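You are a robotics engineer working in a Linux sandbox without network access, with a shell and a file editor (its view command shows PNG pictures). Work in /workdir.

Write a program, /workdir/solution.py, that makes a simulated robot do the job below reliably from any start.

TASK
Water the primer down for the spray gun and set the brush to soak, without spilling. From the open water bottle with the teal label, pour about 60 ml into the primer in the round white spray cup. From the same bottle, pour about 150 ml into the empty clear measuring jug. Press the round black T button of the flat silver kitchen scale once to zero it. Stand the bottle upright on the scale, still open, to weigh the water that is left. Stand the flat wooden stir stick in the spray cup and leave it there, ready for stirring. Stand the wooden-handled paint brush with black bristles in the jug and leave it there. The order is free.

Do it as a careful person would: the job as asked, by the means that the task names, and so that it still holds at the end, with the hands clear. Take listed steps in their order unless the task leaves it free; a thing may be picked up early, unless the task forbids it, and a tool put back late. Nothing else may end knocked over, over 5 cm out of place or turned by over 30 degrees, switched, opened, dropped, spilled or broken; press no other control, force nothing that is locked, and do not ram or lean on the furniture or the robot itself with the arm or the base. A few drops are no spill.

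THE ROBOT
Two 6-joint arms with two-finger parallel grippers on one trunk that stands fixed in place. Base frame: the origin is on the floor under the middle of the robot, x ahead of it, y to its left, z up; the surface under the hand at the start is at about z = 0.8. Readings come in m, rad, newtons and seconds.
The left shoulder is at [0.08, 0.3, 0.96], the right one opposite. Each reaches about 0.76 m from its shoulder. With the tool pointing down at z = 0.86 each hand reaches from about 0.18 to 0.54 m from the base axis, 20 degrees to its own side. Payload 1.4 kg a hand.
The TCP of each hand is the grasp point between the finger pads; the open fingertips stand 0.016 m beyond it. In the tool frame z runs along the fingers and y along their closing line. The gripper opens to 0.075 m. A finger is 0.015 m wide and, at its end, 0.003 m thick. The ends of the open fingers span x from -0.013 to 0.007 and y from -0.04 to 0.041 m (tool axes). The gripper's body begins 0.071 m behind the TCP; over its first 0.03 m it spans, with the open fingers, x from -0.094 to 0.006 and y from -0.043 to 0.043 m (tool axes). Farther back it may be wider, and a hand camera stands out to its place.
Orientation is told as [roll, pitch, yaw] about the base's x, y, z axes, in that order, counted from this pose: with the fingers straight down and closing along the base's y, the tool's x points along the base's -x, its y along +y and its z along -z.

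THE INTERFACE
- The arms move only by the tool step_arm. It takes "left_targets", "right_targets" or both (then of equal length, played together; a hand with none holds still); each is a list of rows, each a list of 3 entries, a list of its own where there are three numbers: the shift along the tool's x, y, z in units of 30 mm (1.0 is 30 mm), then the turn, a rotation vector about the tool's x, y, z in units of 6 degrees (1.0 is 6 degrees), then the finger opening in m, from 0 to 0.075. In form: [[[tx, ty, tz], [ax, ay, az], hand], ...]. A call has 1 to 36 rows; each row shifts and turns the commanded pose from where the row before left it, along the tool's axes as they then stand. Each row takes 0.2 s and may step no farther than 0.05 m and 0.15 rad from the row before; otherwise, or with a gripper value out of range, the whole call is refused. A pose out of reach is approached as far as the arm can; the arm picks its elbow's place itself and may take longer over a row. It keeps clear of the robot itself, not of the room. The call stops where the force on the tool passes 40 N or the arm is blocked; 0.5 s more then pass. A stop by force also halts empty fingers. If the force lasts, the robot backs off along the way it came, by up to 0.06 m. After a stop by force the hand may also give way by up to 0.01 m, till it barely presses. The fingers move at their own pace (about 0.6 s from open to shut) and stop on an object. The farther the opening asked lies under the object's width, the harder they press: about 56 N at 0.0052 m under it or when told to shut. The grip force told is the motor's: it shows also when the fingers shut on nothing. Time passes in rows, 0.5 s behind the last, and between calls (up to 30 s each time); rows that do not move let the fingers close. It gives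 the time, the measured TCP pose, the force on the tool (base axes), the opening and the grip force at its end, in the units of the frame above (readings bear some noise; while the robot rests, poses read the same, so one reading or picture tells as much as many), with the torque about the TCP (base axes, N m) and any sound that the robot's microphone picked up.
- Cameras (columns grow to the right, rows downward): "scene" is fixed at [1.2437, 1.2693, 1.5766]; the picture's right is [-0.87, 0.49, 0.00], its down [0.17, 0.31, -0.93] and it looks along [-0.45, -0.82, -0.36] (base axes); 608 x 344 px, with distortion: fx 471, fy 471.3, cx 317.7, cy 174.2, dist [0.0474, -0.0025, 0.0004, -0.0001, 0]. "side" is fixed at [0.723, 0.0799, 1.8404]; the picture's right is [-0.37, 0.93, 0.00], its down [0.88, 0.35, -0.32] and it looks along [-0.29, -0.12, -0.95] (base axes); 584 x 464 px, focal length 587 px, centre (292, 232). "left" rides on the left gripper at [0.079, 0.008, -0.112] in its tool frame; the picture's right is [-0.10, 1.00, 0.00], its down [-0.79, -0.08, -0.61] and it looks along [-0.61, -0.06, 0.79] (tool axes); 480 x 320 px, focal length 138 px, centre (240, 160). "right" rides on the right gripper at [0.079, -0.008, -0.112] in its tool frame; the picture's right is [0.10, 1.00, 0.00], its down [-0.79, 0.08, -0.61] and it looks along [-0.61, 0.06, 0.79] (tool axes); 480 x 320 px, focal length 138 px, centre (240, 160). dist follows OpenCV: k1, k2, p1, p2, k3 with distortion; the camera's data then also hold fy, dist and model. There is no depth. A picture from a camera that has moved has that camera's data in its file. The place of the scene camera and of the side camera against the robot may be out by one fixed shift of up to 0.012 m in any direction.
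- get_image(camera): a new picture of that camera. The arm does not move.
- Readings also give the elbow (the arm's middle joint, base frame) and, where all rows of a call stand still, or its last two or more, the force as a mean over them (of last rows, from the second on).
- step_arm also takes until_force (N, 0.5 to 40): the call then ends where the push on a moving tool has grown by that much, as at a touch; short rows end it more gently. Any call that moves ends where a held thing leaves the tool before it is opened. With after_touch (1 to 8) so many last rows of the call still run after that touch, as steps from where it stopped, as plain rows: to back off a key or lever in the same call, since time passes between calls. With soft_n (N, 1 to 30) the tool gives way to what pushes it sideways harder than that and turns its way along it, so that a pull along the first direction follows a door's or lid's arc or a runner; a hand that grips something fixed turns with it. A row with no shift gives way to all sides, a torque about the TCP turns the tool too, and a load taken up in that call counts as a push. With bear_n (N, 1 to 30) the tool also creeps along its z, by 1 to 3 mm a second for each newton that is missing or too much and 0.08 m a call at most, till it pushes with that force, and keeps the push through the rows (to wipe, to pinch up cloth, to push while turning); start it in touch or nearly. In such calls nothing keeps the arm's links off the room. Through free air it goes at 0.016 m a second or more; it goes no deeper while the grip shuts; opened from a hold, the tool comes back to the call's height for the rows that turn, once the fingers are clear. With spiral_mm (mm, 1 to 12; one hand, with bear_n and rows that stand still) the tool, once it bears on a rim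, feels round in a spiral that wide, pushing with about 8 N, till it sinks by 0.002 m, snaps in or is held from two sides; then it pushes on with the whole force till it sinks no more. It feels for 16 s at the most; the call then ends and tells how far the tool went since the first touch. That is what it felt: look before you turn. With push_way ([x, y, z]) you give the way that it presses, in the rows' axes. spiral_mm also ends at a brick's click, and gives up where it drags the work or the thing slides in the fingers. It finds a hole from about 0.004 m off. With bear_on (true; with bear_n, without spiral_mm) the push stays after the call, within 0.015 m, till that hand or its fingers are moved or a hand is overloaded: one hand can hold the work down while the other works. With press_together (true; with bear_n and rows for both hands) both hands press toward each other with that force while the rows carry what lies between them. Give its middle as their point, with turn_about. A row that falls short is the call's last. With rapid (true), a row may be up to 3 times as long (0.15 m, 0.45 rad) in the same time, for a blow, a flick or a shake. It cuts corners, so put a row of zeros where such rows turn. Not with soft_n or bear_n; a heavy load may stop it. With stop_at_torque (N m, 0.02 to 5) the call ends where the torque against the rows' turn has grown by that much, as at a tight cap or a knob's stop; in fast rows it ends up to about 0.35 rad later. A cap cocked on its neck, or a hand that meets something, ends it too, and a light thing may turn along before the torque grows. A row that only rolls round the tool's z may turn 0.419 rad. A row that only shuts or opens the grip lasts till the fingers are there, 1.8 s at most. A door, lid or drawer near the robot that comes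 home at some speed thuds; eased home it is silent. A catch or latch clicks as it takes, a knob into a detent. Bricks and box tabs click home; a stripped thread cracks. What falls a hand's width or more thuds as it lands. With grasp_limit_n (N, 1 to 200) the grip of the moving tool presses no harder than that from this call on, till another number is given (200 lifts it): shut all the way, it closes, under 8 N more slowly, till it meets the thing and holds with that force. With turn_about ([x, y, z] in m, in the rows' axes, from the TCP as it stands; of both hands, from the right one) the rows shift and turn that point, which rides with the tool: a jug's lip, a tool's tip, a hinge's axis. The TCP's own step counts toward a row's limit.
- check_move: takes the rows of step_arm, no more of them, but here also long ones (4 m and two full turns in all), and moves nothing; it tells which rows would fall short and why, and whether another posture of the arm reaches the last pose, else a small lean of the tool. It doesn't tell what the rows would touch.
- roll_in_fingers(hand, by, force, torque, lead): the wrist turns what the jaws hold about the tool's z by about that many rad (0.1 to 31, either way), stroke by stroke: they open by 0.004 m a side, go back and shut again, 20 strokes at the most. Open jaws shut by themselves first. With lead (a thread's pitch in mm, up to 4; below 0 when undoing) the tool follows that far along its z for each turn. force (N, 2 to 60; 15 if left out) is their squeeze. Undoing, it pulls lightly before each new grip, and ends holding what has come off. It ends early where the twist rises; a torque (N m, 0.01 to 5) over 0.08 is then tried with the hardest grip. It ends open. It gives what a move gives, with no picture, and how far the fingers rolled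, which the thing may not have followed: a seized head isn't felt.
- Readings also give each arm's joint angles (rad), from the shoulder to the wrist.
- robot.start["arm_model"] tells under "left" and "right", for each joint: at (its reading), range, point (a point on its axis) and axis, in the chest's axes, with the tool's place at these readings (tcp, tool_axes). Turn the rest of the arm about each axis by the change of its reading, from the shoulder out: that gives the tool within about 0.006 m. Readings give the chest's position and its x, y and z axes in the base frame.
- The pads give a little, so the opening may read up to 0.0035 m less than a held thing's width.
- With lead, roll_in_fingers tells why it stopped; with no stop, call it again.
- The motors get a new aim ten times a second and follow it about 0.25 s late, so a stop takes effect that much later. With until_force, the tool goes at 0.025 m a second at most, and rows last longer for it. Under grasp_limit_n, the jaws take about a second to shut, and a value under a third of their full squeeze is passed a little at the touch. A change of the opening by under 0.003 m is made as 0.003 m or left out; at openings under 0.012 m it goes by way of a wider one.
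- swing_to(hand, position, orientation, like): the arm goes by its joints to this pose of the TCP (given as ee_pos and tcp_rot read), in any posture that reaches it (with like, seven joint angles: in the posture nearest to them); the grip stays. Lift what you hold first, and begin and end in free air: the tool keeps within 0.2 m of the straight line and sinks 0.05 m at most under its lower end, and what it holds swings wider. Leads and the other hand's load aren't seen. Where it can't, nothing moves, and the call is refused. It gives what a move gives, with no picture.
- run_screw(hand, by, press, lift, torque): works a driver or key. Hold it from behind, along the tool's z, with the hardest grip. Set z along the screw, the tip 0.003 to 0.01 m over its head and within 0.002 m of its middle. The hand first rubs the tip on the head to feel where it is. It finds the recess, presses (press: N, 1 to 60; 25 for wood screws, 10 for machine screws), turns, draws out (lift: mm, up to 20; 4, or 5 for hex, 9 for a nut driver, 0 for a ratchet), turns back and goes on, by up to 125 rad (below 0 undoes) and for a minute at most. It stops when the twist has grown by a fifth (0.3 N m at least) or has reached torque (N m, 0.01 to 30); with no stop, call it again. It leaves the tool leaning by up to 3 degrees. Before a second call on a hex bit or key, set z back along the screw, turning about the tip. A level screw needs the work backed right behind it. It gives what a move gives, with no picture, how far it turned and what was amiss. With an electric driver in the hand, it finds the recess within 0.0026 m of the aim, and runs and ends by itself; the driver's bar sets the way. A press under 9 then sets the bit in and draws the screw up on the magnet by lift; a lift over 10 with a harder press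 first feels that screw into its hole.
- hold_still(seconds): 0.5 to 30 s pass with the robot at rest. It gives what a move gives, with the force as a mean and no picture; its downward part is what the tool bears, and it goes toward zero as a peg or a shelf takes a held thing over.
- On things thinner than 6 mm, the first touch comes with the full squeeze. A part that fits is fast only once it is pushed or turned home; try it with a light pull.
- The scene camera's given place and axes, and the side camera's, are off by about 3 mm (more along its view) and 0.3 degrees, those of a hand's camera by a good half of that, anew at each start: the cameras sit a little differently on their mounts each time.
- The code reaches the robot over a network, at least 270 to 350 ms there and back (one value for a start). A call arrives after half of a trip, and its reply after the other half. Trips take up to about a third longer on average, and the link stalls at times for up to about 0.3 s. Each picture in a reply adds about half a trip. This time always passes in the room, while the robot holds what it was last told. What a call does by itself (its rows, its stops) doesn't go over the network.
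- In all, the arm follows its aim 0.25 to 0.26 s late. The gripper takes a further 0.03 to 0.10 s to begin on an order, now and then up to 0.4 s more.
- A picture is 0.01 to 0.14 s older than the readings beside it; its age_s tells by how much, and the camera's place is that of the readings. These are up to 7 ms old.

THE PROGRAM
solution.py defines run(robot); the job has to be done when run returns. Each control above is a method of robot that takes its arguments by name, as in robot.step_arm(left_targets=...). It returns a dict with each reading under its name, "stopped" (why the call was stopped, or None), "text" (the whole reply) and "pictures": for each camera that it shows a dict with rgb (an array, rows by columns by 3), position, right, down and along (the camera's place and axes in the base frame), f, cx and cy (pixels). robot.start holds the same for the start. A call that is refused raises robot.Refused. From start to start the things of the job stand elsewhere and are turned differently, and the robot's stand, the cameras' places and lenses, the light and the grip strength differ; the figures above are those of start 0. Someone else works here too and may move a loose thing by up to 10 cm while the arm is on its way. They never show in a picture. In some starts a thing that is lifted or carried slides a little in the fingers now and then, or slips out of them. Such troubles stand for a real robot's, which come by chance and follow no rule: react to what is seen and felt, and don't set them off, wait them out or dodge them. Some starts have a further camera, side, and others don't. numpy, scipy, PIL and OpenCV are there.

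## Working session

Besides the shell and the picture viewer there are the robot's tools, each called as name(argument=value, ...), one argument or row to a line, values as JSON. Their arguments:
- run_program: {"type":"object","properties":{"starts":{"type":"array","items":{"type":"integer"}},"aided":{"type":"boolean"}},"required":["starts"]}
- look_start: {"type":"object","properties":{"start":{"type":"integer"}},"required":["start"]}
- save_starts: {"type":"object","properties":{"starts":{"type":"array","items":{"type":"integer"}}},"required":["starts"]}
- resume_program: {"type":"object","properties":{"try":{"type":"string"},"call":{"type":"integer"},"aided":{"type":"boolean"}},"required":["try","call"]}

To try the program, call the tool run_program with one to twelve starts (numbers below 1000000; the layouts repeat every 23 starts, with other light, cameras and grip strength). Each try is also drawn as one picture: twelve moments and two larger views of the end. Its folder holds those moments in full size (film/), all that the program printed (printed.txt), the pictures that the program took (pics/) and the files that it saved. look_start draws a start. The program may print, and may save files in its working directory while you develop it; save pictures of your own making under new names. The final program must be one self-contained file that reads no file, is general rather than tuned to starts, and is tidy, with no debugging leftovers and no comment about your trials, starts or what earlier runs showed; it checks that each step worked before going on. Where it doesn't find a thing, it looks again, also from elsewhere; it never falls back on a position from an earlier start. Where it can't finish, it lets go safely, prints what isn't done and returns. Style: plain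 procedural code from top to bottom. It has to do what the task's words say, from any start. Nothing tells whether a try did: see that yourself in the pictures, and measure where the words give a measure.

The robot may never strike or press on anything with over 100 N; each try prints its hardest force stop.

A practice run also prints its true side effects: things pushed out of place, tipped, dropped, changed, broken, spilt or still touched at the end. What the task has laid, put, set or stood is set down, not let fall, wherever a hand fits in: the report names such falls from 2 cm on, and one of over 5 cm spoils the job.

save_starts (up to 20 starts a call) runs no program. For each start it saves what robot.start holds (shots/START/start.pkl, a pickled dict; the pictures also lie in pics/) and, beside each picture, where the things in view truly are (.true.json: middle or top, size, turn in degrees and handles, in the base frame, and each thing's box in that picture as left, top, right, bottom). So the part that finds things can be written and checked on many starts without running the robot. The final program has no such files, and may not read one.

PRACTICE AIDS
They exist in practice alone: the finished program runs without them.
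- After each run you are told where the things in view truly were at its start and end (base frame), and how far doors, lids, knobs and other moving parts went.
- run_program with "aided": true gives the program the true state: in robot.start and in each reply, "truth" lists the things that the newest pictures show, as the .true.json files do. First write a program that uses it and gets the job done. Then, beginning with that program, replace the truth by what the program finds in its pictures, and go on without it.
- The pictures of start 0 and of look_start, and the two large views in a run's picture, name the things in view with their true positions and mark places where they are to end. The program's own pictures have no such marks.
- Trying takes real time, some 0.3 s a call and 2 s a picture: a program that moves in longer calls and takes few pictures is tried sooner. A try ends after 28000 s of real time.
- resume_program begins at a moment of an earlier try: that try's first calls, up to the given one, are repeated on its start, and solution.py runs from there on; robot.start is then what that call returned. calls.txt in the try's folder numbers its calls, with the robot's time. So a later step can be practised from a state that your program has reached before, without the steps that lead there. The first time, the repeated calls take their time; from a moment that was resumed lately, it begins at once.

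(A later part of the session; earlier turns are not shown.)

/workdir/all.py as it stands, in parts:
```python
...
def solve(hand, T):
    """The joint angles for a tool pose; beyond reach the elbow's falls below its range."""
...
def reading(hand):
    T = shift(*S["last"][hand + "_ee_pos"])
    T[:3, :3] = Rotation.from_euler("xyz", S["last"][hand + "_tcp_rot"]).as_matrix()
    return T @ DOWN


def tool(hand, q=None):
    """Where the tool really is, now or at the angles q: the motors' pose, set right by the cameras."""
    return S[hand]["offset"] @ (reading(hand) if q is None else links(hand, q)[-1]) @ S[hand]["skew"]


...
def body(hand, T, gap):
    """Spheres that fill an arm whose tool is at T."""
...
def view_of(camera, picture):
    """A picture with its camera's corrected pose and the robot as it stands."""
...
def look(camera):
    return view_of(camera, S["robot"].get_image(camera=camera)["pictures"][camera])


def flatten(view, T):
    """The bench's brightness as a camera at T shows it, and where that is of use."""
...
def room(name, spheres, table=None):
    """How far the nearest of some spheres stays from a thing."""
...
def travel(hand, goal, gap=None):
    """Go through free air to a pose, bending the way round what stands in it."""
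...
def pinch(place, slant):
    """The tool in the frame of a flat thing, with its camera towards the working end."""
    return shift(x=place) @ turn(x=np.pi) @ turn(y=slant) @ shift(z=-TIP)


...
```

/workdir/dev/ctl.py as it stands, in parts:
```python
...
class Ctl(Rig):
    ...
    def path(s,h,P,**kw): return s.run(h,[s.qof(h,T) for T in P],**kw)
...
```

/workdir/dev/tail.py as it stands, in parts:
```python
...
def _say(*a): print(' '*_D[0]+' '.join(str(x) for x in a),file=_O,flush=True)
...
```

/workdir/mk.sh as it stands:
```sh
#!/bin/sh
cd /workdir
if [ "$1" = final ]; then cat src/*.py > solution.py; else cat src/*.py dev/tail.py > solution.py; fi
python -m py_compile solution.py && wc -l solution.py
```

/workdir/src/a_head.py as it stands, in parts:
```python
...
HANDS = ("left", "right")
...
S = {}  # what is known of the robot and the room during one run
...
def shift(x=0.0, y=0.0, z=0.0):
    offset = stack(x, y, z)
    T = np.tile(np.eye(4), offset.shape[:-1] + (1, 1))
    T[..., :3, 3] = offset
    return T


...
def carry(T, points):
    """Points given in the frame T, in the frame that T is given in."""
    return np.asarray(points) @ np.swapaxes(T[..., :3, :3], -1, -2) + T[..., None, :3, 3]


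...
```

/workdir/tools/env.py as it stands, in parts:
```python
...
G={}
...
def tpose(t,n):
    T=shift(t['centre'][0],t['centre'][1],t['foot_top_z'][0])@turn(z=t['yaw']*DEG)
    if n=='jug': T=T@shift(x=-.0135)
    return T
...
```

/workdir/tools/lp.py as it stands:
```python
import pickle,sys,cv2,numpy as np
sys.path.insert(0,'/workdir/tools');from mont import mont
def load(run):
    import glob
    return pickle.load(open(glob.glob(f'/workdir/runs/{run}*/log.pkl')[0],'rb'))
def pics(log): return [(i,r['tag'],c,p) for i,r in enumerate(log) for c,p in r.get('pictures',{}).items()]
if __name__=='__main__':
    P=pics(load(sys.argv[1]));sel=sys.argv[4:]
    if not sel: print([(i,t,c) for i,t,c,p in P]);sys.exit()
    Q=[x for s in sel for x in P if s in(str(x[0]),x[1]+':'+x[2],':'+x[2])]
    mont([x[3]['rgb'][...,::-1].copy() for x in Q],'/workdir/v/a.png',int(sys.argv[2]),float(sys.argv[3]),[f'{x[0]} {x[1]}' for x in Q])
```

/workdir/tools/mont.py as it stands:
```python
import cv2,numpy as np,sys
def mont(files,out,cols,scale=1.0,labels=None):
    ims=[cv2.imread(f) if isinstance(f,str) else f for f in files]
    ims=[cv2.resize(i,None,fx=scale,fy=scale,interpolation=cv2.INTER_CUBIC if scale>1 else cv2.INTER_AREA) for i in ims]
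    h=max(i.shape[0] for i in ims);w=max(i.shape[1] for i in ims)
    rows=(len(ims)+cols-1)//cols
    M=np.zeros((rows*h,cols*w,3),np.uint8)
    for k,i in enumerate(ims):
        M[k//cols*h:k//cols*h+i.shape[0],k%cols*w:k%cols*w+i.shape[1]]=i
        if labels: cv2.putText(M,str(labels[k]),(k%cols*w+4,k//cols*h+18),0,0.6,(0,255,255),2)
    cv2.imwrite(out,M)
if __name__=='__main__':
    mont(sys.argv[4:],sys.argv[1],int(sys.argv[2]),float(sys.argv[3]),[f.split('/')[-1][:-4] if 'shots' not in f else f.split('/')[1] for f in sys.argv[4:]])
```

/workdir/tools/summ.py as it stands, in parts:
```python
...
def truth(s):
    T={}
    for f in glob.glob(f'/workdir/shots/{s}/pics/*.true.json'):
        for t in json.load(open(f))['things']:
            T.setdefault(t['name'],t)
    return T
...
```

```bash
cd /workdir && cut -c1-190 runs/011_start0/out.txt | head -130
```

```text
> begin #1 t=None real=0
   l #1 n=8 at [0.398 0.3   0.985] err [-2  0  2] [ 0.   0.2 -0.2] op 0.0749 0.0 F [-3.3, -0.2, -2.5]
 > park left #2 t=2.3 real=1
    l #2 n=12 at [0.29 0.45 1.05] err [0 2 2] [ 0.4 -0.2  0.3] op 0.0749 0.1 F [4.5, 0.5, 4.5]
   r #4 n=8 at [ 0.399 -0.299  0.985] err [-2  1  1] [-0.   0.1 -0. ] op 0.0749 0.0 F [-2.7, -0.2, -2.8]
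 > park right #5 t=9.0 real=5
    r #5 n=12 at [ 0.29 -0.45  1.05] err [1 0 0] [ 0.  -0.2 -0.3] op 0.0749 0.1 F [2.1, -1.6, 3.0]
 cal left True [ 10 -10  -7] [-0.1 -0.  -2. ] q=0.36
 cal right True [ 4 -4  0] [ 0.7  3.1 -4.4] q=0.50
 survey sca 0.76/114>0.76[ 6 -7] bot 0.58/197>0.58[ 4 -6] cup 0.60/126>0.60[ 7 -6] jug 0.38/181>0.38 sti 0.81/140>0.81[ 7 -7] bru 0.58/110>0.58[ 6 -4] ['scale', 'bottle', 'cup', 'jug', 'stic
> zero_scale #9 t=13.2 real=18
> stand_in brush jug #9 t=13.2 real=18
 plan [-0.065 -0.1   -0.712  0.1  ] cost 1121.67
 plan [-0.085  0.085 -0.091  0.105] cost 11.80
 > turn_brush right #9 t=13.2 real=19
  plan [ 0.009 -0.752  0.     0.02 ] cost 0.63
  > pick right brush 0.033 0.009 #9 t=13.2 real=19
     r #9 n=11 at [ 0.393 -0.319  0.896] err [ 3  2 -2] [ 0.2 -0.6 -0.4] op 0.067 0.1 F [-7.2, 0.4, -1.5]
   survey sca 0.80/114[ 6 -7] bot 0.58/198[ 4 -6] cup 0.62/126[ 6 -6] jug 0.37/181 sti 0.82/140[ 7 -7] bru 0.53/79[ 8 -4] 
   cal right True [ 5 -4 -1] [ 1.4  3.9 -3.8] q=0.47
   fit brush right12 q=0.74 w=89 moved [ 1 -1  0] [0.  0.  0.3] | vs truth [ 9 -5  0] tilt 0.0/0
     r #13 n=7 at [ 0.395 -0.32   0.846] err [-1  0 -3] [0.1 0.2 0.1] op 0.067 0.1 F [1.6, 0.7, 0.9]
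   cal right True [ 5 -1  0] [ 1.6  4.2 -3.8] q=0.43
   fit brush right14 q=0.69 w=87 moved [0 1 0] [ 0.   0.  -0.4] | vs truth [ 9 -4  0] tilt 0.0/0
     r #15 n=8 at [ 0.395 -0.319  0.812] err [0 1 3] [-0.1  0.   0.2] op 0.067 0.1 F [-1.1, 1.0, 4.7]
     r #16 n=1 at [ 0.395 -0.319  0.812] err [ 0 -2  3] [-0.4 -0.   0.2] op 0.0504 37.8 F [0.4, 0.6, 5.6]
     r #17 n=3 at [ 0.395 -0.319  0.812] err [ 0 -2  3] [-0.4 -0.   0.2] op 0.0504 37.3 F [-0.5, 0.7, 5.2]
     r #18 n=10 at [ 0.395 -0.319  0.862] err [ 0  0 -1] [0.1 0.5 0.4] op 0.0504 37.7 F [0.2, 0.6, -2.5]
   fit brush right19 q=0.67 w=74 moved [ 1 -2 -3] [-1.3 -2.4  0.9] | vs truth [ 9 -3 -2] tilt 3.4/1
  > lay right #20 t=41.8 real=41
   plan bent cost 0.21
     r #20 n=26 at [ 0.395 -0.296  0.861] err [-6  2 -3] [-0.1  1.2 -0. ] op 0.0504 37.7 F [-2.3, 0.9, 0.6]
     r #21 n=10 at [ 0.395 -0.298  0.813] err [-1  1  5] [ 0.5 -0.1  0.1] op 0.0504 37.6 F [2.2, -0.2, 7.7]
     r #22 n=5 at [ 0.395 -0.298  0.813] err [-1  1  5] [ 0.5 -0.1  0.1] op 0.0504 38.0 F [1.1, 0.3, 6.2]
     r #23 n=1 at [ 0.395 -0.298  0.813] err [-7 -3  6] [0.3 1.2 0.3] op 0.068 0.1 F [-1.1, -0.5, 7.3]
     r #24 n=9 at [ 0.395 -0.295  0.873] err [-1  0  1] [ 0.3  0.2 -0.1] op 0.0684 0.0 F [0.7, -1.2, -2.2]
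 plan [-0.065 -0.1   -0.706  0.1  ] cost 1270.67
 plan [-0.071  0.22   0.366  0.102] cost 0.21
 > pick right brush -0.071 0.22 #25 t=57.2 real=56
  plan bent cost 0.16
    r #25 n=11 at [ 0.481 -0.381  0.894] err [20 -6 -3] [-1.5 -4.9  0.1] op 0.0446 0.0 F [-3.9, 1.5, -2.0]
  survey sca 0.79/114[ 6 -7] bot 0.58/198[ 4 -6] cup 0.61/126[ 6 -6] jug 0.33/181>0.33 sti 0.83/140[ 7 -7] bru 0.56/111[ 8 -5] 
  cal right True [ 6  4 -1] [ 2.9  3.8 -3.8] q=0.62
  fit brush right28 q=0.62 w=59 moved [-2  2  0] [0.  0.  0.4] | vs truth [ 6 -3  0] tilt 0.0/0
    r #29 n=7 at [ 0.471 -0.375  0.845] err [ 1  0 -2] [-0.   0.   0.3] op 0.0446 0.0 F [6.5, -1.6, 0.0]
  cal right True [6 2 1] [ 3.2  4.2 -3.7] q=0.60
  fit brush right30 q=0.65 w=65 moved [ 0 -1  0] [0. 0. 0.] | vs truth [ 6 -4  0] tilt 0.0/0
    r #31 n=8 at [ 0.465 -0.371  0.812] err [ 1 -1  4] [-0.3 -0.3 -0. ] op 0.0446 0.2 F [-2.5, -0.3, 4.0]
    r #32 n=1 at [ 0.465 -0.371  0.812] err [ 0 -2  4] [-0.3 -0.3 -0.1] op 0.0302 33.6 F [4.1, -1.9, 2.9]
    r #33 n=3 at [ 0.465 -0.371  0.812] err [ 0 -2  4] [-0.3 -0.3 -0.1] op 0.0302 33.7 F [2.8, -3.1, 3.9]
    r #34 n=10 at [ 0.473 -0.379  0.86 ] err [ 2 -1  3] [-0.6 -0.8 -0.1] op 0.0302 33.6 F [-4.5, 1.5, -2.1]
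  fit brush right35 q=0.77 w=58 moved [ 1 -1  4] [-1.1 -1.9 -1.1] | vs truth [ 6 -7  5] tilt 1.8/1
 plan [0.948 0.1  ] cost 0.18
 plan bent cost 0.90
   r #37 n=55 at [ 0.594 -0.173  1.168] err [ 3  0 -2] [-0.1  0.2 -0.4] op 0.0302 32.8 F [1.7, -0.5, 2.3]
 survey sca 0.77/114[ 6 -7] bot 0.59/198[ 4 -6] cup 0.60/126[ 6 -6] jug 0.36/168 sti 0.81/140[ 7 -7] 
 fit brush right40 q=0.77 w=57 moved [ 2 -1 -2] [-1.5  0.9 -0. ] | vs truth [ -3 -10  17] tilt 85.0/86
 fit brush side38+scene39 q=0.60 w=97 moved [ 11  16 -21] [-0.7 -0.5 -1. ] | vs truth [ 8  6 -4] tilt 84.5/86
   r #41 n=4 at [ 0.58  -0.186  1.167] err [ 0  0 -5] [-0.   0.7 -0.2] op 0.0302 33.5 F [6.3, 0.4, 2.8]
 fit brush right44 q=0.55 w=59 moved [-1  5 12] [-1.1  0.6 -1.6] | vs truth [ 8  9 10] tilt 84.5/85
 fit brush side42+scene43 q=0.62 w=95 moved [  0  -2 -13] [-0.1 -1.1  0.7] | vs truth [ 8  7 -4] tilt 83.4/85
   r #45 n=3 at [ 0.579 -0.188  1.168] err [ 0 -1 -8] [ 0.1  1.3 -0. ] op 0.0302 33.0 F [4.8, -0.3, 2.1]
   r #46 n=12 at [ 0.579 -0.188  1.131] err [ 1  0 -7] [ 0.   1.3 -0. ] op 0.0302 33.6 F [7.6, -1.4, 2.9]
   r #47 n=21 at [ 0.579 -0.188  1.005] err [ 1 -1  2] [ 0.1 -0.4 -0.3] op 0.0302 33.9 F [-2.4, -0.3, 2.6]
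   r #48 n=5 at [ 0.579 -0.188  1.005] err [ 1 -1  2] [ 0.1 -0.5 -0.5] op 0.0302 33.6 F [-1.7, 0.2, 2.6]
   r #49 n=1 at [ 0.579 -0.188  1.005] err [ 0 -1  0] [ 0.1 -0.2 -0.5] op 0.0749 0.1 F [0.0, 0.1, 2.5]
   r #50 n=10 at [ 0.542 -0.232  1.051] err [-1  0 -3] [0.1 0.7 0.1] op 0.0749 0.1 F [3.1, 1.3, -0.9]
 > park right #51 t=111.8 real=124
  plan bent cost 0.04
    r #51 n=21 at [ 0.29 -0.45  1.05] err [-3  2 -1] [0.1 0.3 0.1] op 0.0749 0.1 F [1.3, 0.7, -0.1]
> stand_in stick cup #53 t=118.1 real=128
 plan [-0.082  0.018 -1.163  0.122] cost 6.17
 plan [-0.054 -0.059  0.488  0.1  ] cost 5.62
 > pick right stick -0.054 -0.059 #53 t=118.1 real=129
  plan bent cost 1.22
  ! 54 ['stops so far: 1, the hardest at 40 N', 'stopped in row 2 (right hand): the force on the tool passed its limit at 40 N (the readings are from after the stop); the commanded pose is n
  TROUBLE the arm was stopped: stopped in row 2 (right hand): the force on the tool passed its limit at 40 N (the readings are from after the stop); the commanded pose is now the measured on
 TROUBLE the arm was stopped: stopped in row 2 (right hand): the force on the tool passed its limit at 40 N (the readings are from after the stop); the commanded pose is now the measured one
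> recover #55 t=128.4 real=136
 plan [0. 0.] cost 0.00
 ! 55 ['stops so far: 1, the hardest at 40 N']
   l #55 n=3 at [0.3   0.44  1.043] err [-2  1  0] [ 0.4 -0.3  0.6] op 0.0749 0.0 F [0.6, 0.3, -0.8]
 > park left #56 t=129.9 real=137
  ! 56 ['stops so far: 1, the hardest at 40 N']
    l #56 n=3 at [0.29 0.45 1.05] err [-3 -1  4] [ 0.1 -0.1  0.2] op 0.0749 0.1 F [-1.9, -1.5, -4.8]
  ! 57 ['stops so far: 1, the hardest at 40 N']
 plan [0.032 0.   ] cost 2.38
 ! 58 ['stops so far: 2, the hardest at 40 N', 'stopped in row 4 (right hand): the force on the tool passed its limit at 40 N (the readings are from after the stop); the commanded pose is no
 TROUBLE the arm was stopped: stopped in row 4 (right hand): the force on the tool passed its limit at 40 N (the readings are from after the stop); the commanded pose is now the measured one
> recover #59 t=133.9 real=141
 plan [0. 0.] cost 0.00
 ! 59 ['stops so far: 2, the hardest at 40 N']
   l #59 n=3 at [0.29 0.45 1.05] err [-2 -1  4] [ 0.2 -0.3 -0.1] op 0.0749 0.1 F [0.6, -0.4, -0.4]
 > park left #60 t=135.5 real=142
  ! 60 ['stops so far: 2, the hardest at 40 N']
    l #60 n=3 at [0.29 0.45 1.05] err [-2 -1  4] [ 0.2 -0.3 -0.1] op 0.0749 0.0 F [0.3, -0.6, -0.3]
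  ! 61 ['stops so far: 2, the hardest at 40 N']
 plan [0.012 0.   ] cost 1.36
 ! 62 ['stops so far: 3, the hardest at 40 N', 'stopped in row 4 (right hand): the force on the tool passed its limit at 40 N (the readings are from after the stop); the commanded pose is no
 TROUBLE the arm was stopped: stopped in row 4 (right hand): the force on the tool passed its limit at 40 N (the readings are from after the stop); the commanded pose is now the measured one
> recover #63 t=139.8 real=146
 plan [0. 0.] cost 0.00
 ! 63 ['stops so far: 3, the hardest at 40 N']
   l #63 n=3 at [0.29 0.45 1.05] err [-2 -1  4] [ 0.2 -0.3 -0. ] op 0.0749 0.1 F [0.2, 0.1, -0.6]
 > park left #64 t=141.4 real=147
  ! 64 ['stops so far: 3, the hardest at 40 N']
    l #64 n=3 at [0.29 0.45 1.05] err [-2 -1  4] [ 0.2 -0.3 -0. ] op 0.0749 0.0 F [-0.3, -0.1, 0.3]
  ! 65 ['stops so far: 3, the hardest at 40 N']
 plan [0.015 0.   ] cost 1.40
 ! 66 ['stops so far: 3, the hardest at 40 N']
   r #66 n=4 at [0.488 0.043 0.962] err [1 0 7] [ 0.7 -0.8 -0.1] op 0.0443 0.1 F [5.6, 5.0, 2.4]
 > park right #67 t=145.5 real=151
  plan bent cost 0.84
  ! 67 ['stops so far: 3, the hardest at 40 N']
    r #67 n=33 at [ 0.29 -0.45  1.05] err [-1  2 -3] [ 0.4 -0.3  0.1] op 0.0443 0.1 F [1.8, -3.1, 4.1]
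  ! 68 ['stops so far: 3, the hardest at 40 N']
 survey sca 0.74/114[ 6 -7] bot 0.56/198[ 4 -6] cup 0.23/127>0.53[ 6 -6] jug 0.32/181>0.32 sti 0.85/140[ 7 -7] ['cup']
> stand_in stick cup #71 t=154.4 real=161
 plan [-0.055  0.08  -1.095  0.051] cost 6.07
 plan [-0.008 -0.078  0.345  0.111] cost 1.81
 > pick right stick -0.008 -0.078 #71 t=154.4 real=161
  plan bent cost 0.49
  ! 71 ['stops so far: 3, the hardest at 40 N']
    r #71 n=33 at [ 0.427 -0.024  0.896] err [-1  0  3] [0.2 0.1 0.1] op 0.0443 0.1 F [1.3, 1.0, 1.2]
  survey sca 0.77/114[ 6 -7] bot 0.56/198[ 4 -6] cup 0.52/120[ 6 -6] jug 0.32/181 sti 0.57/101>0.57[ 7 -7] 
  cal right True [  2 -11  -3] [ 3.   4.2 -3.2] q=0.29
  fit stick right74 q=1.00 w=86 moved [-2  6  0] [ 0.   0.  -0.7] | vs truth [ 5 -1  0] tilt 0.0/0
  ! 75 ['stops so far: 3, the hardest at 40 N']
    r #75 n=8 at [ 0.425 -0.017  0.846] err [-1 -2 -4] [-0.3  0.4 -0. ] op 0.0443 0.1 F [-2.4, -2.5, 0.3]
  cal right True [  8 -16  -2] [ 2.2  3.9 -3.2] q=0.30
```

View /workdir/runs/011_start0/film.png

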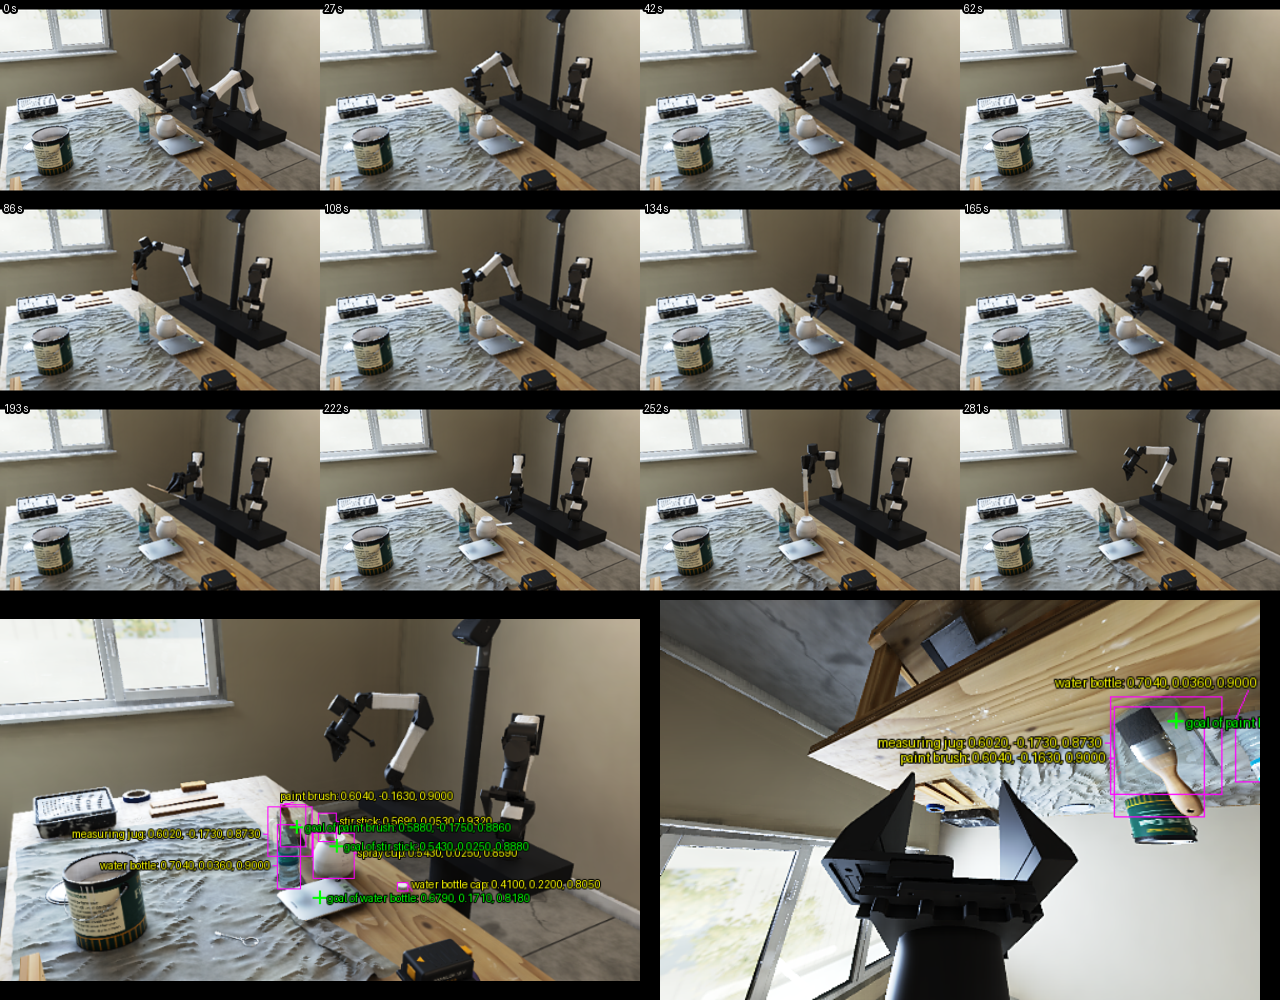

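```bash
cd /workdir && sed -n '131,200p' runs/011_start0/out.txt | grep -v "stops so far: 3, the hardest at 40 N'\]" | cut -c1-170; cat > tools/a7.py <<'E'
from env import *
L=load('011_start0')
for i in (51,52,53,54,58,62,66):
    r=L[i];S.clear();S.update(r['S']);S['last']=r
    print(i,r['tag'],r['t'],'q read',np.array(r['right_joint angles']),'q plan',S['right']['q'],'pos',reading('right')[:3,3],'cmd',S['right']['command'][:3,3],r['right_contact_force'])
print(L[53]['text']);print(L[54]['text'])
E
cd tools; python a7.py; ls ../runs/011_start0/film
```

```text
  fit stick right76 q=1.01 w=81 moved [-1 -1  0] [0.  0.  0.1] | vs truth [ 4 -2  0] tilt 0.0/0
    r #77 n=8 at [ 0.425 -0.015  0.812] err [ 1 -1  6] [-0.8 -0.3 -0.3] op 0.0443 0.1 F [3.1, 1.3, 6.3]
    r #78 n=1 at [ 0.425 -0.015  0.812] err [4 0 6] [-0.5 -1.3 -0.3] op 0.027 36.5 F [-3.4, -2.9, 2.9]
    r #79 n=3 at [ 0.425 -0.015  0.812] err [4 0 6] [-0.5 -1.3 -0.3] op 0.027 36.2 F [-4.1, -2.9, 3.3]
    r #80 n=10 at [ 0.424 -0.019  0.862] err [ 0 -5 -5] [-1.5  0.4 -0.3] op 0.027 35.8 F [-3.1, -1.7, -3.3]
  fit stick right81 q=0.33 w=59 moved [2 3 1] [-0.4 -1.8  4. ] | vs truth [-1 -4  1] tilt 3.5/13
 plan [0.    0.095] cost 0.00
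 plan bent cost 0.63
 ! 83 ['heard: thud', 'stops so far: 3, the hardest at 40 N', 'stopped in row 4 (right hand): the held thing left the tool; the commanded pose is now the measured one']
 TROUBLE the arm was stopped: stopped in row 4 (right hand): the held thing left the tool; the commanded pose is now the measured one
> recover #84 t=194.2 real=263
 plan [0. 0.] cost 0.00
   l #84 n=3 at [0.29 0.45 1.05] err [-2 -1  5] [ 0.3 -0.4 -0.1] op 0.0749 0.0 F [-0.9, -0.9, -0.7]
 > park left #85 t=195.7 real=264
    l #85 n=3 at [0.29 0.45 1.05] err [-2 -1  5] [ 0.3 -0.4 -0.1] op 0.0749 0.1 F [-0.2, -0.6, -0.9]
 plan [0. 0.] cost 0.00
   r #87 n=3 at [0.537 0.012 1.119] err [0 1 0] [-0.1  0.   0.1] op 0.0007 0.1 F [0.7, 0.6, 0.0]
 > park right #88 t=199.6 real=267
    r #88 n=26 at [ 0.29 -0.45  1.05] err [-5  4  0] [ 0.9 -0.2 -0.3] op 0.0007 0.0 F [1.8, 0.1, 0.9]
 survey sca 0.14/113>0.85[ 6 -7] bot 0.54/198[ 4 -6] cup 0.53/120[ 6 -7] jug 0.33/181 sti 0.13/140>0.70[ 6 -5] ['scale', 'stick']
> stand_in stick cup #92 t=206.7 real=276
 plan [-0.12   0.08  -0.326  0.055] cost 655.22
 plan [-0.12   0.08   0.402  0.131] cost 0.82
 > pick right stick -0.12 0.08 #92 t=206.7 real=276
    r #93 n=41 at [ 0.331 -0.055  0.896] err [-1 -2  0] [-0.5  0.2  0.2] op 0.0439 0.1 F [-1.3, -2.4, -0.2]
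  survey sca 0.84/106[ 6 -7] bot 0.53/198[ 4 -6] cup 0.53/120[ 6 -7] jug 0.33/181 sti 0.71/143[ 6 -5] 
  cal right False [  8 -16  -2] [ 2.2  3.9 -3.2] q=0.13
  fit stick right96 q=0.76 w=59 moved [ 0 10  0] [ 0.   0.  -0.3] | vs truth [6 5 0] tilt 0.0/0
    r #97 n=8 at [ 0.333 -0.045  0.846] err [ 0  0 -2] [ 0.1 -0.2  0.1] op 0.0439 0.0 F [-0.1, -1.0, 2.3]
  cal right True [ 10 -19  -5] [ 1.8  5.  -3. ] q=0.21
  fit stick right98 q=0.77 w=58 moved [ 0 -9  0] [ 0.   0.  -0.8] | vs truth [ 6 -4  0] tilt 0.0/0
    r #99 n=7 at [ 0.336 -0.053  0.812] err [ 0  1 -1] [ 0.1 -0.1 -0.1] op 0.0439 0.0 F [-1.4, 0.3, 1.3]
    r #100 n=1 at [ 0.336 -0.053  0.812] err [ 0  0 -3] [ 0.1  0.  -0.1] op 0.0274 31.9 F [-0.9, 0.1, 1.3]
    r #101 n=3 at [ 0.336 -0.053  0.812] err [ 0  0 -3] [ 0.1  0.  -0.2] op 0.0274 32.4 F [-0.5, -0.9, 2.1]
    r #102 n=10 at [ 0.332 -0.052  0.862] err [-2 -1 -1] [-0.2  0.5  0.1] op 0.0274 32.1 F [2.7, 1.6, -1.9]
  fit stick right103 q=0.71 w=48 moved [ 0 -1  9] [ 0.6 -3.5 -0.1] | vs truth [ 4 -8  9] tilt 3.1/0
 plan [0.768 0.089] cost 0.00
 plan bent cost 1.10
   r #105 n=61 at [0.559 0.028 1.231] err [1 0 3] [ 0.2 -0.6  0.1] op 0.027 31.8 F [-1.0, -0.3, 1.1]
 survey sca 0.84/106[ 6 -7] bot 0.54/198[ 4 -6] cup 0.49/106[ 7 -7] jug 0.33/181 
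 fit stick right108 q=0.64 w=45 moved [ 1 -2  1] [-0.2 -0.4  0.9] | vs truth [ -3 -25  17] tilt 85.0/84
 fit stick side106+scene107 q=0.27 w=98 moved [-2  0 -4] [-0.2  0.  -1.3] | vs truth [ -5 -25  13] tilt 85.0/84
   r #109 n=5 at [0.56  0.028 1.207] err [ 1  1 -2] [-0.4  0.2  0.2] op 0.027 32.4 F [4.3, 4.2, 2.7]
 fit stick right112 q=0.63 w=45 moved [0 0 1] [ 0.4 -0.1  0.1] | vs truth [ -2 -24  18] tilt 84.5/83
 fit stick side110+scene111 q=0.25 w=96 moved [ 3  8 -7] [-0.2  1.5 -1.7] | vs truth [  1 -16  12] tilt 85.9/83
   r #113 n=3 at [0.56  0.028 1.206] err [ 1  1 -4] [-0.1  0.4 -0.1] op 0.027 32.3 F [4.1, 3.3, 2.6]
   r #114 n=12 at [0.56  0.028 1.169] err [ 0  1 -4] [-0.1  0.4 -0.1] op 0.027 32.1 F [3.8, 3.0, 1.2]
51 step_arm 117.1 q read [-0.649 -0.407  0.     1.962  0.949  1.491  0.026] q plan [-0.651 -0.403  1.957  0.944  0.083  0.026] pos [ 0.281 -0.45   1.048] cmd [ 0.279 -0.45   1.048] [1.3, 0.7, -0.1]
52 swing_to 118.1 q read [-0.651 -0.407  0.     1.962  0.949  1.491  0.026] q plan [-0.651 -0.403  1.957  0.944  0.083  0.026] pos [ 0.281 -0.45   1.048] cmd [ 0.279 -0.45   1.048] [0.8, 1.2, 0.0]
53 step_arm 126.9 q read [ 0.724  1.011  0.     0.4    1.272  1.518 -0.761] q plan [ 0.742  1.123  0.427  1.54   0.134 -0.763] pos [0.489 0.051 0.967] cmd [0.421 0.026 0.891] [-7.1, -9.5, 6.5]
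54 step_arm 128.4 q read [ 0.726  1.038  0.     0.452  1.251  1.541 -0.761] q plan [ 0.742  1.123  0.427  1.54   0.134 -0.763] pos [0.489 0.047 0.939] cmd [0.421 0.026 0.891] [6.5, 6.5, 1.4]
58 step_arm 133.9 q read [ 0.726  1.014  0.     0.457  1.258  1.543 -0.761] q plan [ 0.729  1.003  0.395  1.344  0.028 -0.759] pos [0.487 0.046 0.95 ] cmd [0.476 0.042 0.974] [5.4, 5.3, 2.9]
62 step_arm 139.8 q read [ 0.726  1.007  0.     0.478  1.251  1.546 -0.761] q plan [ 0.726  0.984  0.47   1.276  0.028 -0.762] pos [0.487 0.044 0.948] cmd [0.481 0.044 0.969] [8.9, 8.0, 3.1]
66 step_arm 145.5 q read [ 0.726  0.97   0.     0.466  1.283  1.546 -0.761] q plan [ 0.726  0.978  0.477  1.282  0.026 -0.763] pos [0.483 0.041 0.968] cmd [0.479 0.042 0.97 ] [5.6, 5.0, 2.4]
t: 126.9
left_ee_pos: [0.288, 0.4515, 1.05]
left_tcp_rot: [0.003, -0.577, 0.609]
left_contact_force: [-0.1, -0.3, 0.3]
left_torque: [0.01, 0.0, 0.03]
left_opening: 0.0749
left_gripper_force: 0.1
left_joint angles: [-0.578, -0.326, 0.0, 1.874, 1.014, 1.592, 0.026]
left_elbow: [0.0059, 0.265, 1.2098]
right_ee_pos: [0.4892, 0.0513, 0.9673]
right_tcp_rot: [-0.293, -0.36, 1.552]
right_contact_force: [-7.1, -9.5, 6.5]
right_torque: [0.65, -1.1, -0.18]
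right_opening: 0.0443
right_gripper_force: 1.6
right_joint angles: [0.724, 1.011, 0.0, 0.4, 1.272, 1.518, -0.761]
right_elbow: [0.2423, -0.1381, 1.1]
right joints allow a turn about the tool's z of: [0.0, -1.222]
chest position: [-0.0001, -0.0001, 0.96]
chest axes: [[1.0, 0.0, 0.0002], [0.0, 1.0, 0.0001], [-0.0002, -0.0001, 1.0]]
t: 128.4
left_ee_pos: [0.2879, 0.4514, 1.0499]
left_tcp_rot: [0.003, -0.578, 0.608]
left_contact_force: [-0.6, -0.4, 0.4]
left_torque: [0.02, -0.03, -0.01]
left_opening: 0.0749
left_gripper_force: 0.1
left_joint angles: [-0.578, -0.326, 0.0, 1.874, 1.014, 1.592, 0.026]
left_elbow: [0.0059, 0.265, 1.2098]
right_ee_pos: [0.4889, 0.0472, 0.9389]
right_tcp_rot: [-0.264, -0.305, 1.534]
right_contact_force: [6.5, 6.5, 1.4]
right_torque: [0.01, -0.11, -0.03]
right_opening: 0.0443
right_gripper_force: 0.0
right_joint angles: [0.726, 1.038, 0.0, 0.452, 1.251, 1.541, -0.761]
right_elbow: [0.2449, -0.136, 1.094]
right joints allow a turn about the tool's z of: [0.0, -1.222]
chest position: [0.0001, -0.0, 0.96]
chest axes: [[1.0, 0.0, 0.0], [0.0, 1.0, 0.0], [0.0, 0.0, 1.0]]
stops so far: 1, the hardest at 40 N
stopped in row 2 (right hand): the force on the tool passed its limit at 40 N (the readings are from after the stop); the commanded pose is now the measured one
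00_0s.png
01_27s.png
02_42s.png
03_62s.png
04_86s.png
05_108s.png
06_134s.png
07_165s.png
08_193s.png
09_222s.png
10_252s.png
11_281s.png
```

```bash
cd /workdir && cat > tools/a8.py <<'E'
from env import *
L=load('011_start0')
ims=[cv2.imread(f'/workdir/runs/011_start0/film/{n}.png') for n in ('06_134s','08_193s')]
print(ims[0].shape)
ims=[cv2.resize(x[60:300,200:520],None,fx=2.2,fy=2.2,interpolation=cv2.INTER_CUBIC) for x in ims]
ims+=[cv2.resize(L[i]['pictures'][c]['rgb'][...,::-1],(704,470)) for i,c in((76,'right'),(81,'right'))]
mont(ims,'/workdir/v/a.png',2,1)
r=L[52];S.clear();S.update(r['S']);S['last']=r;S['things']['stick']=L[53]['S']['things']['stick']
goal=tool('right',L[53]['S']['right']['q'])
def fake(hand,path,gap=None):
    T=tool(hand,path)
    for q,t in list(zip(path,T))[-22::2]: print(q.round(2),t[:3,3],{n:round(float(room(n,body(hand,t,.044))),3) for n in ('cup','jug')})
G['follow']=fake
travel('right',shift(z=.03)@S['things']['stick']@pinch(-.054,-.059)@shift(z=-.05),.044)
for i in (72,76,81,90): print(i,{k:(v['centre'],v['yaw'],v['tilt']) for k,v in L[i]['tr'].items() if k in('stir stick','spray cup','kitchen scale')})
E
cd tools; python a8.py
```

```text
(400, 640, 3)
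[ 0.    0.18  1.37  1.    0.25 -0.29] [ 0.475 -0.267  1.064] {'cup': 0.215, 'jug': 0.068}
[ 0.14  0.24  1.3   0.95  0.27 -0.4 ] [ 0.498 -0.209  1.072] {'cup': 0.202, 'jug': 0.042}
[ 0.29  0.31  1.21  0.92  0.29 -0.48] [ 0.505 -0.135  1.078] {'cup': 0.161, 'jug': 0.041}
[ 0.44  0.38  1.12  0.92  0.3  -0.54] [ 0.496 -0.062  1.079] {'cup': 0.141, 'jug': 0.079}
[ 0.59  0.47  1.02  0.95  0.3  -0.59] [0.474 0.005 1.072] {'cup': 0.137, 'jug': 0.127}
[ 0.71  0.58  0.89  1.02  0.29 -0.63] [0.445 0.06  1.051] {'cup': 0.131, 'jug': 0.144}
[ 0.8   0.74  0.74  1.15  0.26 -0.67] [0.42  0.09  1.009] {'cup': 0.118, 'jug': 0.157}
[ 0.8   0.89  0.61  1.3   0.22 -0.71] [0.419 0.077 0.962] {'cup': 0.085, 'jug': 0.142}
[ 0.78  1.    0.52  1.41  0.18 -0.73] [0.423 0.055 0.929] {'cup': 0.056, 'jug': 0.122}
[ 0.76  1.07  0.47  1.49  0.15 -0.75] [0.426 0.035 0.908] {'cup': 0.036, 'jug': 0.105}
[ 0.74  1.11  0.44  1.53  0.14 -0.76] [0.427 0.025 0.897] {'cup': 0.028, 'jug': 0.097}
72 {'spray cup': ([0.543, 0.025, 0.859], 176.0, 0), 'stir stick': ([0.42, -0.02, 0.802], -90.0, 0), 'kitchen scale': ([0.54, 0.18, 0.809], -90.0, 0)}
76 {'spray cup': ([0.543, 0.025, 0.859], 176.0, 0), 'stir stick': ([0.42, -0.02, 0.802], -90.0, 0), 'kitchen scale': ([0.54, 0.18, 0.809], -90.0, 0)}
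81 {'spray cup': ([0.543, 0.025, 0.859], 176.0, 0), 'stir stick': ([0.423, -0.024, 0.84], -89.0, 13), 'kitchen scale': ([0.54, 0.18, 0.809], -90.0, 0)}
90 {'spray cup': ([0.543, 0.025, 0.859], 175.0, 0), 'stir stick': ([0.447, -0.077, 0.802], 168.0, 0), 'kitchen scale': ([0.661, 0.17, 0.809], -89.0, 0)}
```

View /workdir/v/a.png

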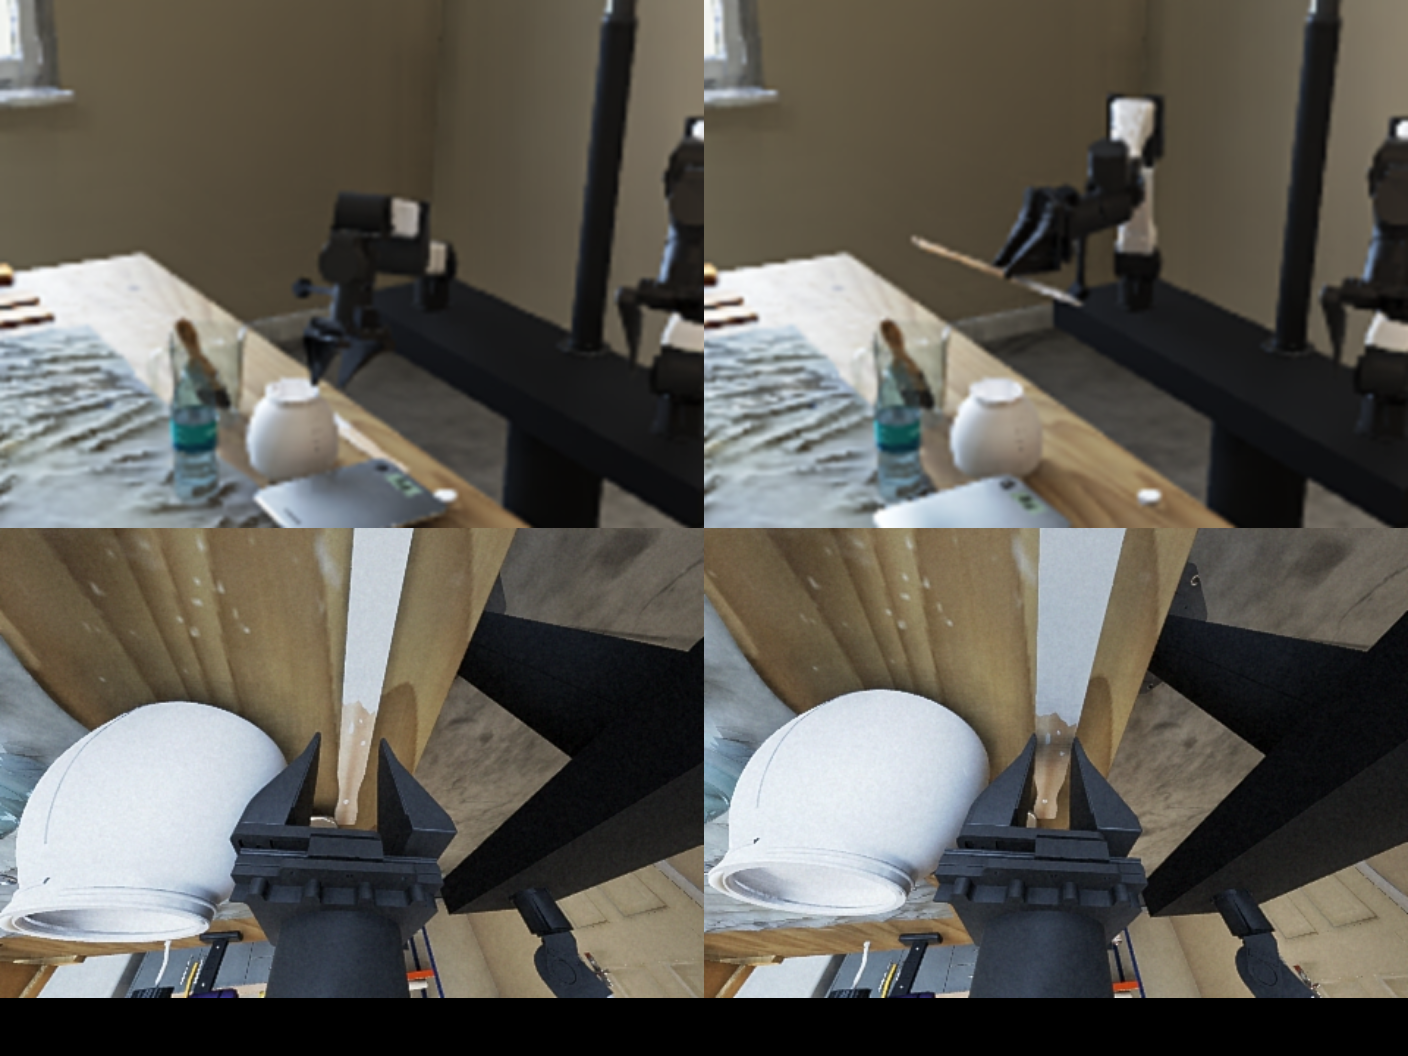

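```bash
cd /workdir && cat > tools/a9.py <<'E'
from env import *
for run in ('011_start0','011_start1','010'):
  L=load(run)
  for i,r in enumerate(L):
    if r['tag']!='step_arm': continue
    S.clear();S.update(r['S']);S['last']=r
    for h in HANDS:
        q=solve(h,reading(h));p=S[h]['q']
        if i+1<len(L) and L[i+1]['tag']=='step_arm' and np.allclose(L[i+1]['S'][h]['q'],p): continue
        if h=='left' and run!='010' or h=='right' and run=='010': continue
        if abs(q-p).max()>.035 or p[3]>1.25: print(run,i,h,p.round(2),(q-p).round(2),[x for x in r['text'].split('\n') if 'allow' in x or 'short' in x or 'reach' in x])
for s in range(23):
    T=truth(s);a=T['stir stick'];b=T['kitchen scale'];c=T['spray cup']
    S['things']={'scale':tpose(b,'scale'),'cup':tpose(c,'cup')}
    P=carry(tpose(a,'stick'),[(x,y,.002) for x in np.linspace(-.1525,.1525,40) for y in(-.014,.014)]);P=np.c_[P,np.zeros(len(P))]
    S['filled']={}
    print(s,a['centre'][:2],a['yaw'],round(float(room('scale',P)),3),round(float(room('cup',P)),3),end=' | ' if s%3<2 else '\n')
E
cd tools; python a9.py
```

```text
011_start0 4 right [ 0.    0.42  1.29  1.42  0.01 -0.  ] [ 0.   -0.01  0.    0.   -0.    0.  ] ["right joints allow a turn about the tool's z of: [2.094, -2.094]"]
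011_start0 23 right [-0.04  0.44  1.97  0.66 -0.07  0.79] [-0.01 -0.02 -0.    0.04  0.01 -0.02] ["right joints allow a turn about the tool's z of: [1.222, -2.967]"]
011_start0 25 right [-0.28  0.95  0.82  1.5   0.09  0.55] [-0.    0.   -0.01 -0.08 -0.   -0.  ] ["right joints allow a turn about the tool's z of: [1.396, -0.175]"]
011_start0 29 right [-0.29  0.9   1.1   1.26  0.11  0.54] [ 0.    0.01 -0.   -0.   -0.   -0.  ] ["right joints allow a turn about the tool's z of: [1.571, -2.618]"]
011_start0 34 right [-0.29  0.89  1.06  1.3   0.11  0.53] [ 0.   -0.01  0.01 -0.01 -0.    0.  ] ["right joints allow a turn about the tool's z of: [1.571, -2.618]"]
011_start0 54 right [ 0.74  1.12  0.43  1.54  0.13 -0.76] [-0.02 -0.1   0.06 -0.31 -0.1   0.  ] ["right joints allow a turn about the tool's z of: [0.0, -1.222]"]
011_start0 58 right [ 0.73  1.    0.39  1.34  0.03 -0.76] [-0.   -0.01  0.1  -0.1   0.   -0.01] ["right joints allow a turn about the tool's z of: [0.0, -1.222]"]
011_start0 62 right [ 0.73  0.98  0.47  1.28  0.03 -0.76] [-0.    0.01  0.04 -0.04 -0.   -0.  ] ["right joints allow a turn about the tool's z of: [0.0, -1.222]"]
011_start0 66 right [ 0.73  0.98  0.48  1.28  0.03 -0.76] [-0.   -0.02  0.02 -0.01 -0.   -0.  ] ["right joints allow a turn about the tool's z of: [0.175, -1.222]"]
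011_start0 71 right [ 0.66  0.84  0.96  1.29  0.15 -0.84] [-0.   -0.01 -0.    0.01  0.   -0.  ] ["right joints allow a turn about the tool's z of: [2.967, -1.222]"]
011_start0 83 right [ 0.81  0.42  1.59 -0.51 -0.8   0.01] [ 0.   -0.03 -0.02  0.12 -0.01  0.03] ["right joints allow a turn about the tool's z of: [1.92, -2.094]"]
011_start1 4 right [-0.    0.42  1.29  1.43  0.01 -0.01] [-0.   -0.01  0.01 -0.    0.   -0.  ] ["right joints allow a turn about the tool's z of: [2.094, -2.094]"]
011_start1 23 right [ 0.3   0.41  2.    0.63 -0.21  1.03] [ 0.   -0.01 -0.01  0.04 -0.01  0.  ] ["right joints allow a turn about the tool's z of: [0.873, -3.316]"]
011_start1 25 right [-0.08  0.92  0.88  1.5   0.12  0.63] [-0.   -0.    0.01  0.01  0.   -0.01] ["right joints allow a turn about the tool's z of: [1.396, -0.175]"]
011_start1 29 right [-0.06  0.86  1.17  1.26  0.12  0.66] [ 0.   -0.    0.01 -0.01  0.   -0.  ] ["right joints allow a turn about the tool's z of: [1.396, -2.793]"]
011_start1 34 right [-0.07  0.86  1.11  1.32  0.13  0.65] [ 0.  0. -0.  0. -0.  0.] ["right joints allow a turn about the tool's z of: [1.396, -2.793]"]
010 1 left [-0.    0.43  1.29  1.43  0.01  0.  ] [ 0.   -0.   -0.01  0.01  0.    0.  ] ["left joints allow a turn about the tool's z of: [2.094, -2.094]"]
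010 43 left [ 0.49  0.81  1.13  1.39 -1.33  1.73] [0.   0.01 0.   0.04 0.   0.02] ["left joints allow a turn about the tool's z of: [0.349, -3.84]"]
010 75 left [ 0.43  0.98  1.05  1.42 -1.37  1.84] [ 0.   -0.01  0.02 -0.   -0.    0.  ] ["left joints allow a turn about the tool's z of: [0.175, -0.873]"]
010 80 left [ 0.48  0.81  1.14  1.39 -1.33  1.74] [ 0.    0.01 -0.01  0.02  0.01  0.  ] ["left joints allow a turn about the tool's z of: [0.175, -4.014]"]
010 111 left [ 0.43  0.95  1.09  1.36 -1.37  1.81] [ 0.    0.01 -0.02  0.03  0.    0.02] ["left joints allow a turn about the tool's z of: [0.175, -4.014]"]
010 114 left [ 0.48  0.81  1.13  1.39 -1.33  1.74] [ 0.   -0.    0.   -0.01  0.   -0.02] ["left joints allow a turn about the tool's z of: [0.349, -3.84]"]
010 145 left [ 0.43  0.96  1.07  1.4  -1.37  1.84] [ 0.   -0.01  0.02 -0.03  0.   -0.02] ["left joints allow a turn about the tool's z of: [0.175, -1.222]"]
010 150 left [ 0.48  0.81  1.13  1.39 -1.33  1.73] [ 0.    0.01 -0.01  0.01  0.01  0.  ] ["left joints allow a turn about the tool's z of: [0.349, -3.84]"]
010 181 left [ 0.44  0.96  1.06  1.41 -1.36  1.84] [ 0.    0.   -0.    0.01 -0.    0.01] ["left joints allow a turn about the tool's z of: [0.175, -1.047]"]
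0 [0.42, -0.02] -90.0 0.0 0.038 | 1 [0.388, 0.124] 92.0 0.031 0.11 | 2 [0.33, 0.058] 93.0 0.043 0.067
3 [0.37, 0.03] -90.0 0.0 0.097 | 4 [0.396, -0.037] 98.0 0.029 0.072 | 5 [0.383, -0.032] -86.0 0.05 0.153
6 [0.47, 0.08] -90.0 0.0 0.04 | 7 [0.327, -0.027] -89.0 0.019 0.067 | 8 [0.277, -0.093] -96.0 0.023 0.108
9 [0.37, 0.08] -90.0 0.0 0.105 | 10 [0.272, 0.062] 96.0 0.052 0.066 | 11 [0.386, 0.119] -85.0 0.037 0.09
12 [0.37, 0.08] -90.0 0.0 0.053 | 13 [0.371, 0.025] -86.0 0.053 0.061 | 14 [0.42, 0.03] -90.0 0.0 0.029
15 [0.37, 0.08] -90.0 0.0 0.124 | 16 [0.37, 0.08] -90.0 0.0 0.115 | 17 [0.32, -0.02] -90.0 0.0 0.086
18 [0.373, 0.171] -95.0 0.03 0.047 | 19 [0.394, -0.02] 80.0 0.017 0.089 | 20 [0.38, 0.018] 91.0 0.038 0.147
21 [0.362, 0.088] -65.0 0.069 0.115 | 22 [0.469, -0.099] 77.0 0.042 0.036 | 
```

```bash
cd /workdir && cat >> dev/tail.py <<'E'
def _restore(robot,name,i):
    import glob
    L=_pk.load(open(glob.glob(f'/workdir/runs/{name}*/log.pkl')[0],'rb'))
    r=next(r for r in L if r['tag']=='get_image');S.clear();S.update(_copy.deepcopy(r['S']));S['last']=r['read']
    c=list(r['pictures'])[0];v=view_of(c,r['pictures'][c]);b=flatten(v,v['T'])
    S.update(_copy.deepcopy(L[i]['S']));S.update(bench=b,robot=robot,last=robot.start);return L
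if _os.path.exists('/workdir/dev/resume.py'): exec(open('/workdir/dev/resume.py').read())
E
cat > dev/resume.py <<'E'
def _run(robot):
    L=_restore(robot,'011_start0',52);S['things']['stick']=L[53]['S']['things']['stick']
    global follow
    real=follow
    def piece(hand,path,gap=None):
        for k in range(0,len(path),3):
            real(hand,path[k:k+3],gap)
            _say(k,path[k:k+3][-1].round(2),(solve(hand,reading(hand))-path[k:k+3][-1]).round(2),S['last']['right_torque'])
            if k>=27: look('scene')
    follow=piece
    travel('right',shift(z=.03)@S['things']['stick']@pinch(-.054,-.059)@shift(z=-.05),.044)
E
./mk.sh; sed -n '50,56p' runs/011_start0/calls.txt | cut -c1-150
```

```text
1429 solution.py
50 111.8 s step_arm
51 117.1 s step_arm
52 118.1 s swing_to
53 126.9 s step_arm
54 128.4 s step_arm
55 129.9 s step_arm
56 131.3 s step_arm
```

resume_program(
  try="011_start0",
  call=52,
  aided=true,
)

```text
start 0: the program ran to its end; ended at 137 s after 14 calls; force stops 1, the hardest at 40 N; side effects: spray cup is still touched; picture: runs/012_start0/film.png
truly, at the start (base frame, m): kitchen scale tare button middle [0.454, 0.125, 0.819], slid to -0.0 (shut 0.0, open 0.002); water bottle middle [0.704, 0.036, 0.9], turned -119.0 degrees; spray cup middle [0.532, 0.006, 0.859], turned -175.0 degrees; measuring jug middle [0.599, -0.176, 0.873], turned 6.0 degrees; kitchen scale pan top [0.558, 0.18, 0.818], turned -90.0 degrees; stir stick middle [0.42, -0.02, 0.802], turned -90.0 degrees; paint brush middle [0.419, -0.315, 0.808], turned -180.0 degrees; water bottle cap middle [0.41, 0.22, 0.805], turned -90.0 degrees; kitchen scale middle [0.54, 0.18, 0.809], turned -90.0 degrees
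truly, at the end (base frame, m): kitchen scale tare button middle [0.454, 0.125, 0.819], slid to -0.0 (shut 0.0, open 0.002); water bottle middle [0.704, 0.036, 0.9], turned -119.0 degrees; spray cup middle [0.532, 0.006, 0.859], turned -175.0 degrees; measuring jug middle [0.602, -0.174, 0.873], turned 7.0 degrees; kitchen scale pan top [0.558, 0.18, 0.818], turned -90.0 degrees; stir stick middle [0.42, -0.02, 0.802], turned -90.0 degrees; paint brush middle [0.604, -0.164, 0.9], turned -140.0 degrees; kitchen scale middle [0.54, 0.18, 0.809], turned -90.0 degrees; water bottle cap middle [0.41, 0.22, 0.805], turned -90.0 degrees
truly, parts that move: kitchen scale tare button slides from 0 (shut) to 2 (open) mm: -0 at the start, -0 to -0 on the way, -0 at the end
lution.py", line 211, in follow
    raise Trouble("the arm was stopped: " + S["last"]["stopped"])
<run_path>.Trouble: the arm was stopped: stopped in row 3 (right hand): the force on the tool passed its limit at 40 N (the readings are from after the stop); the commanded pose is now the measured one
```

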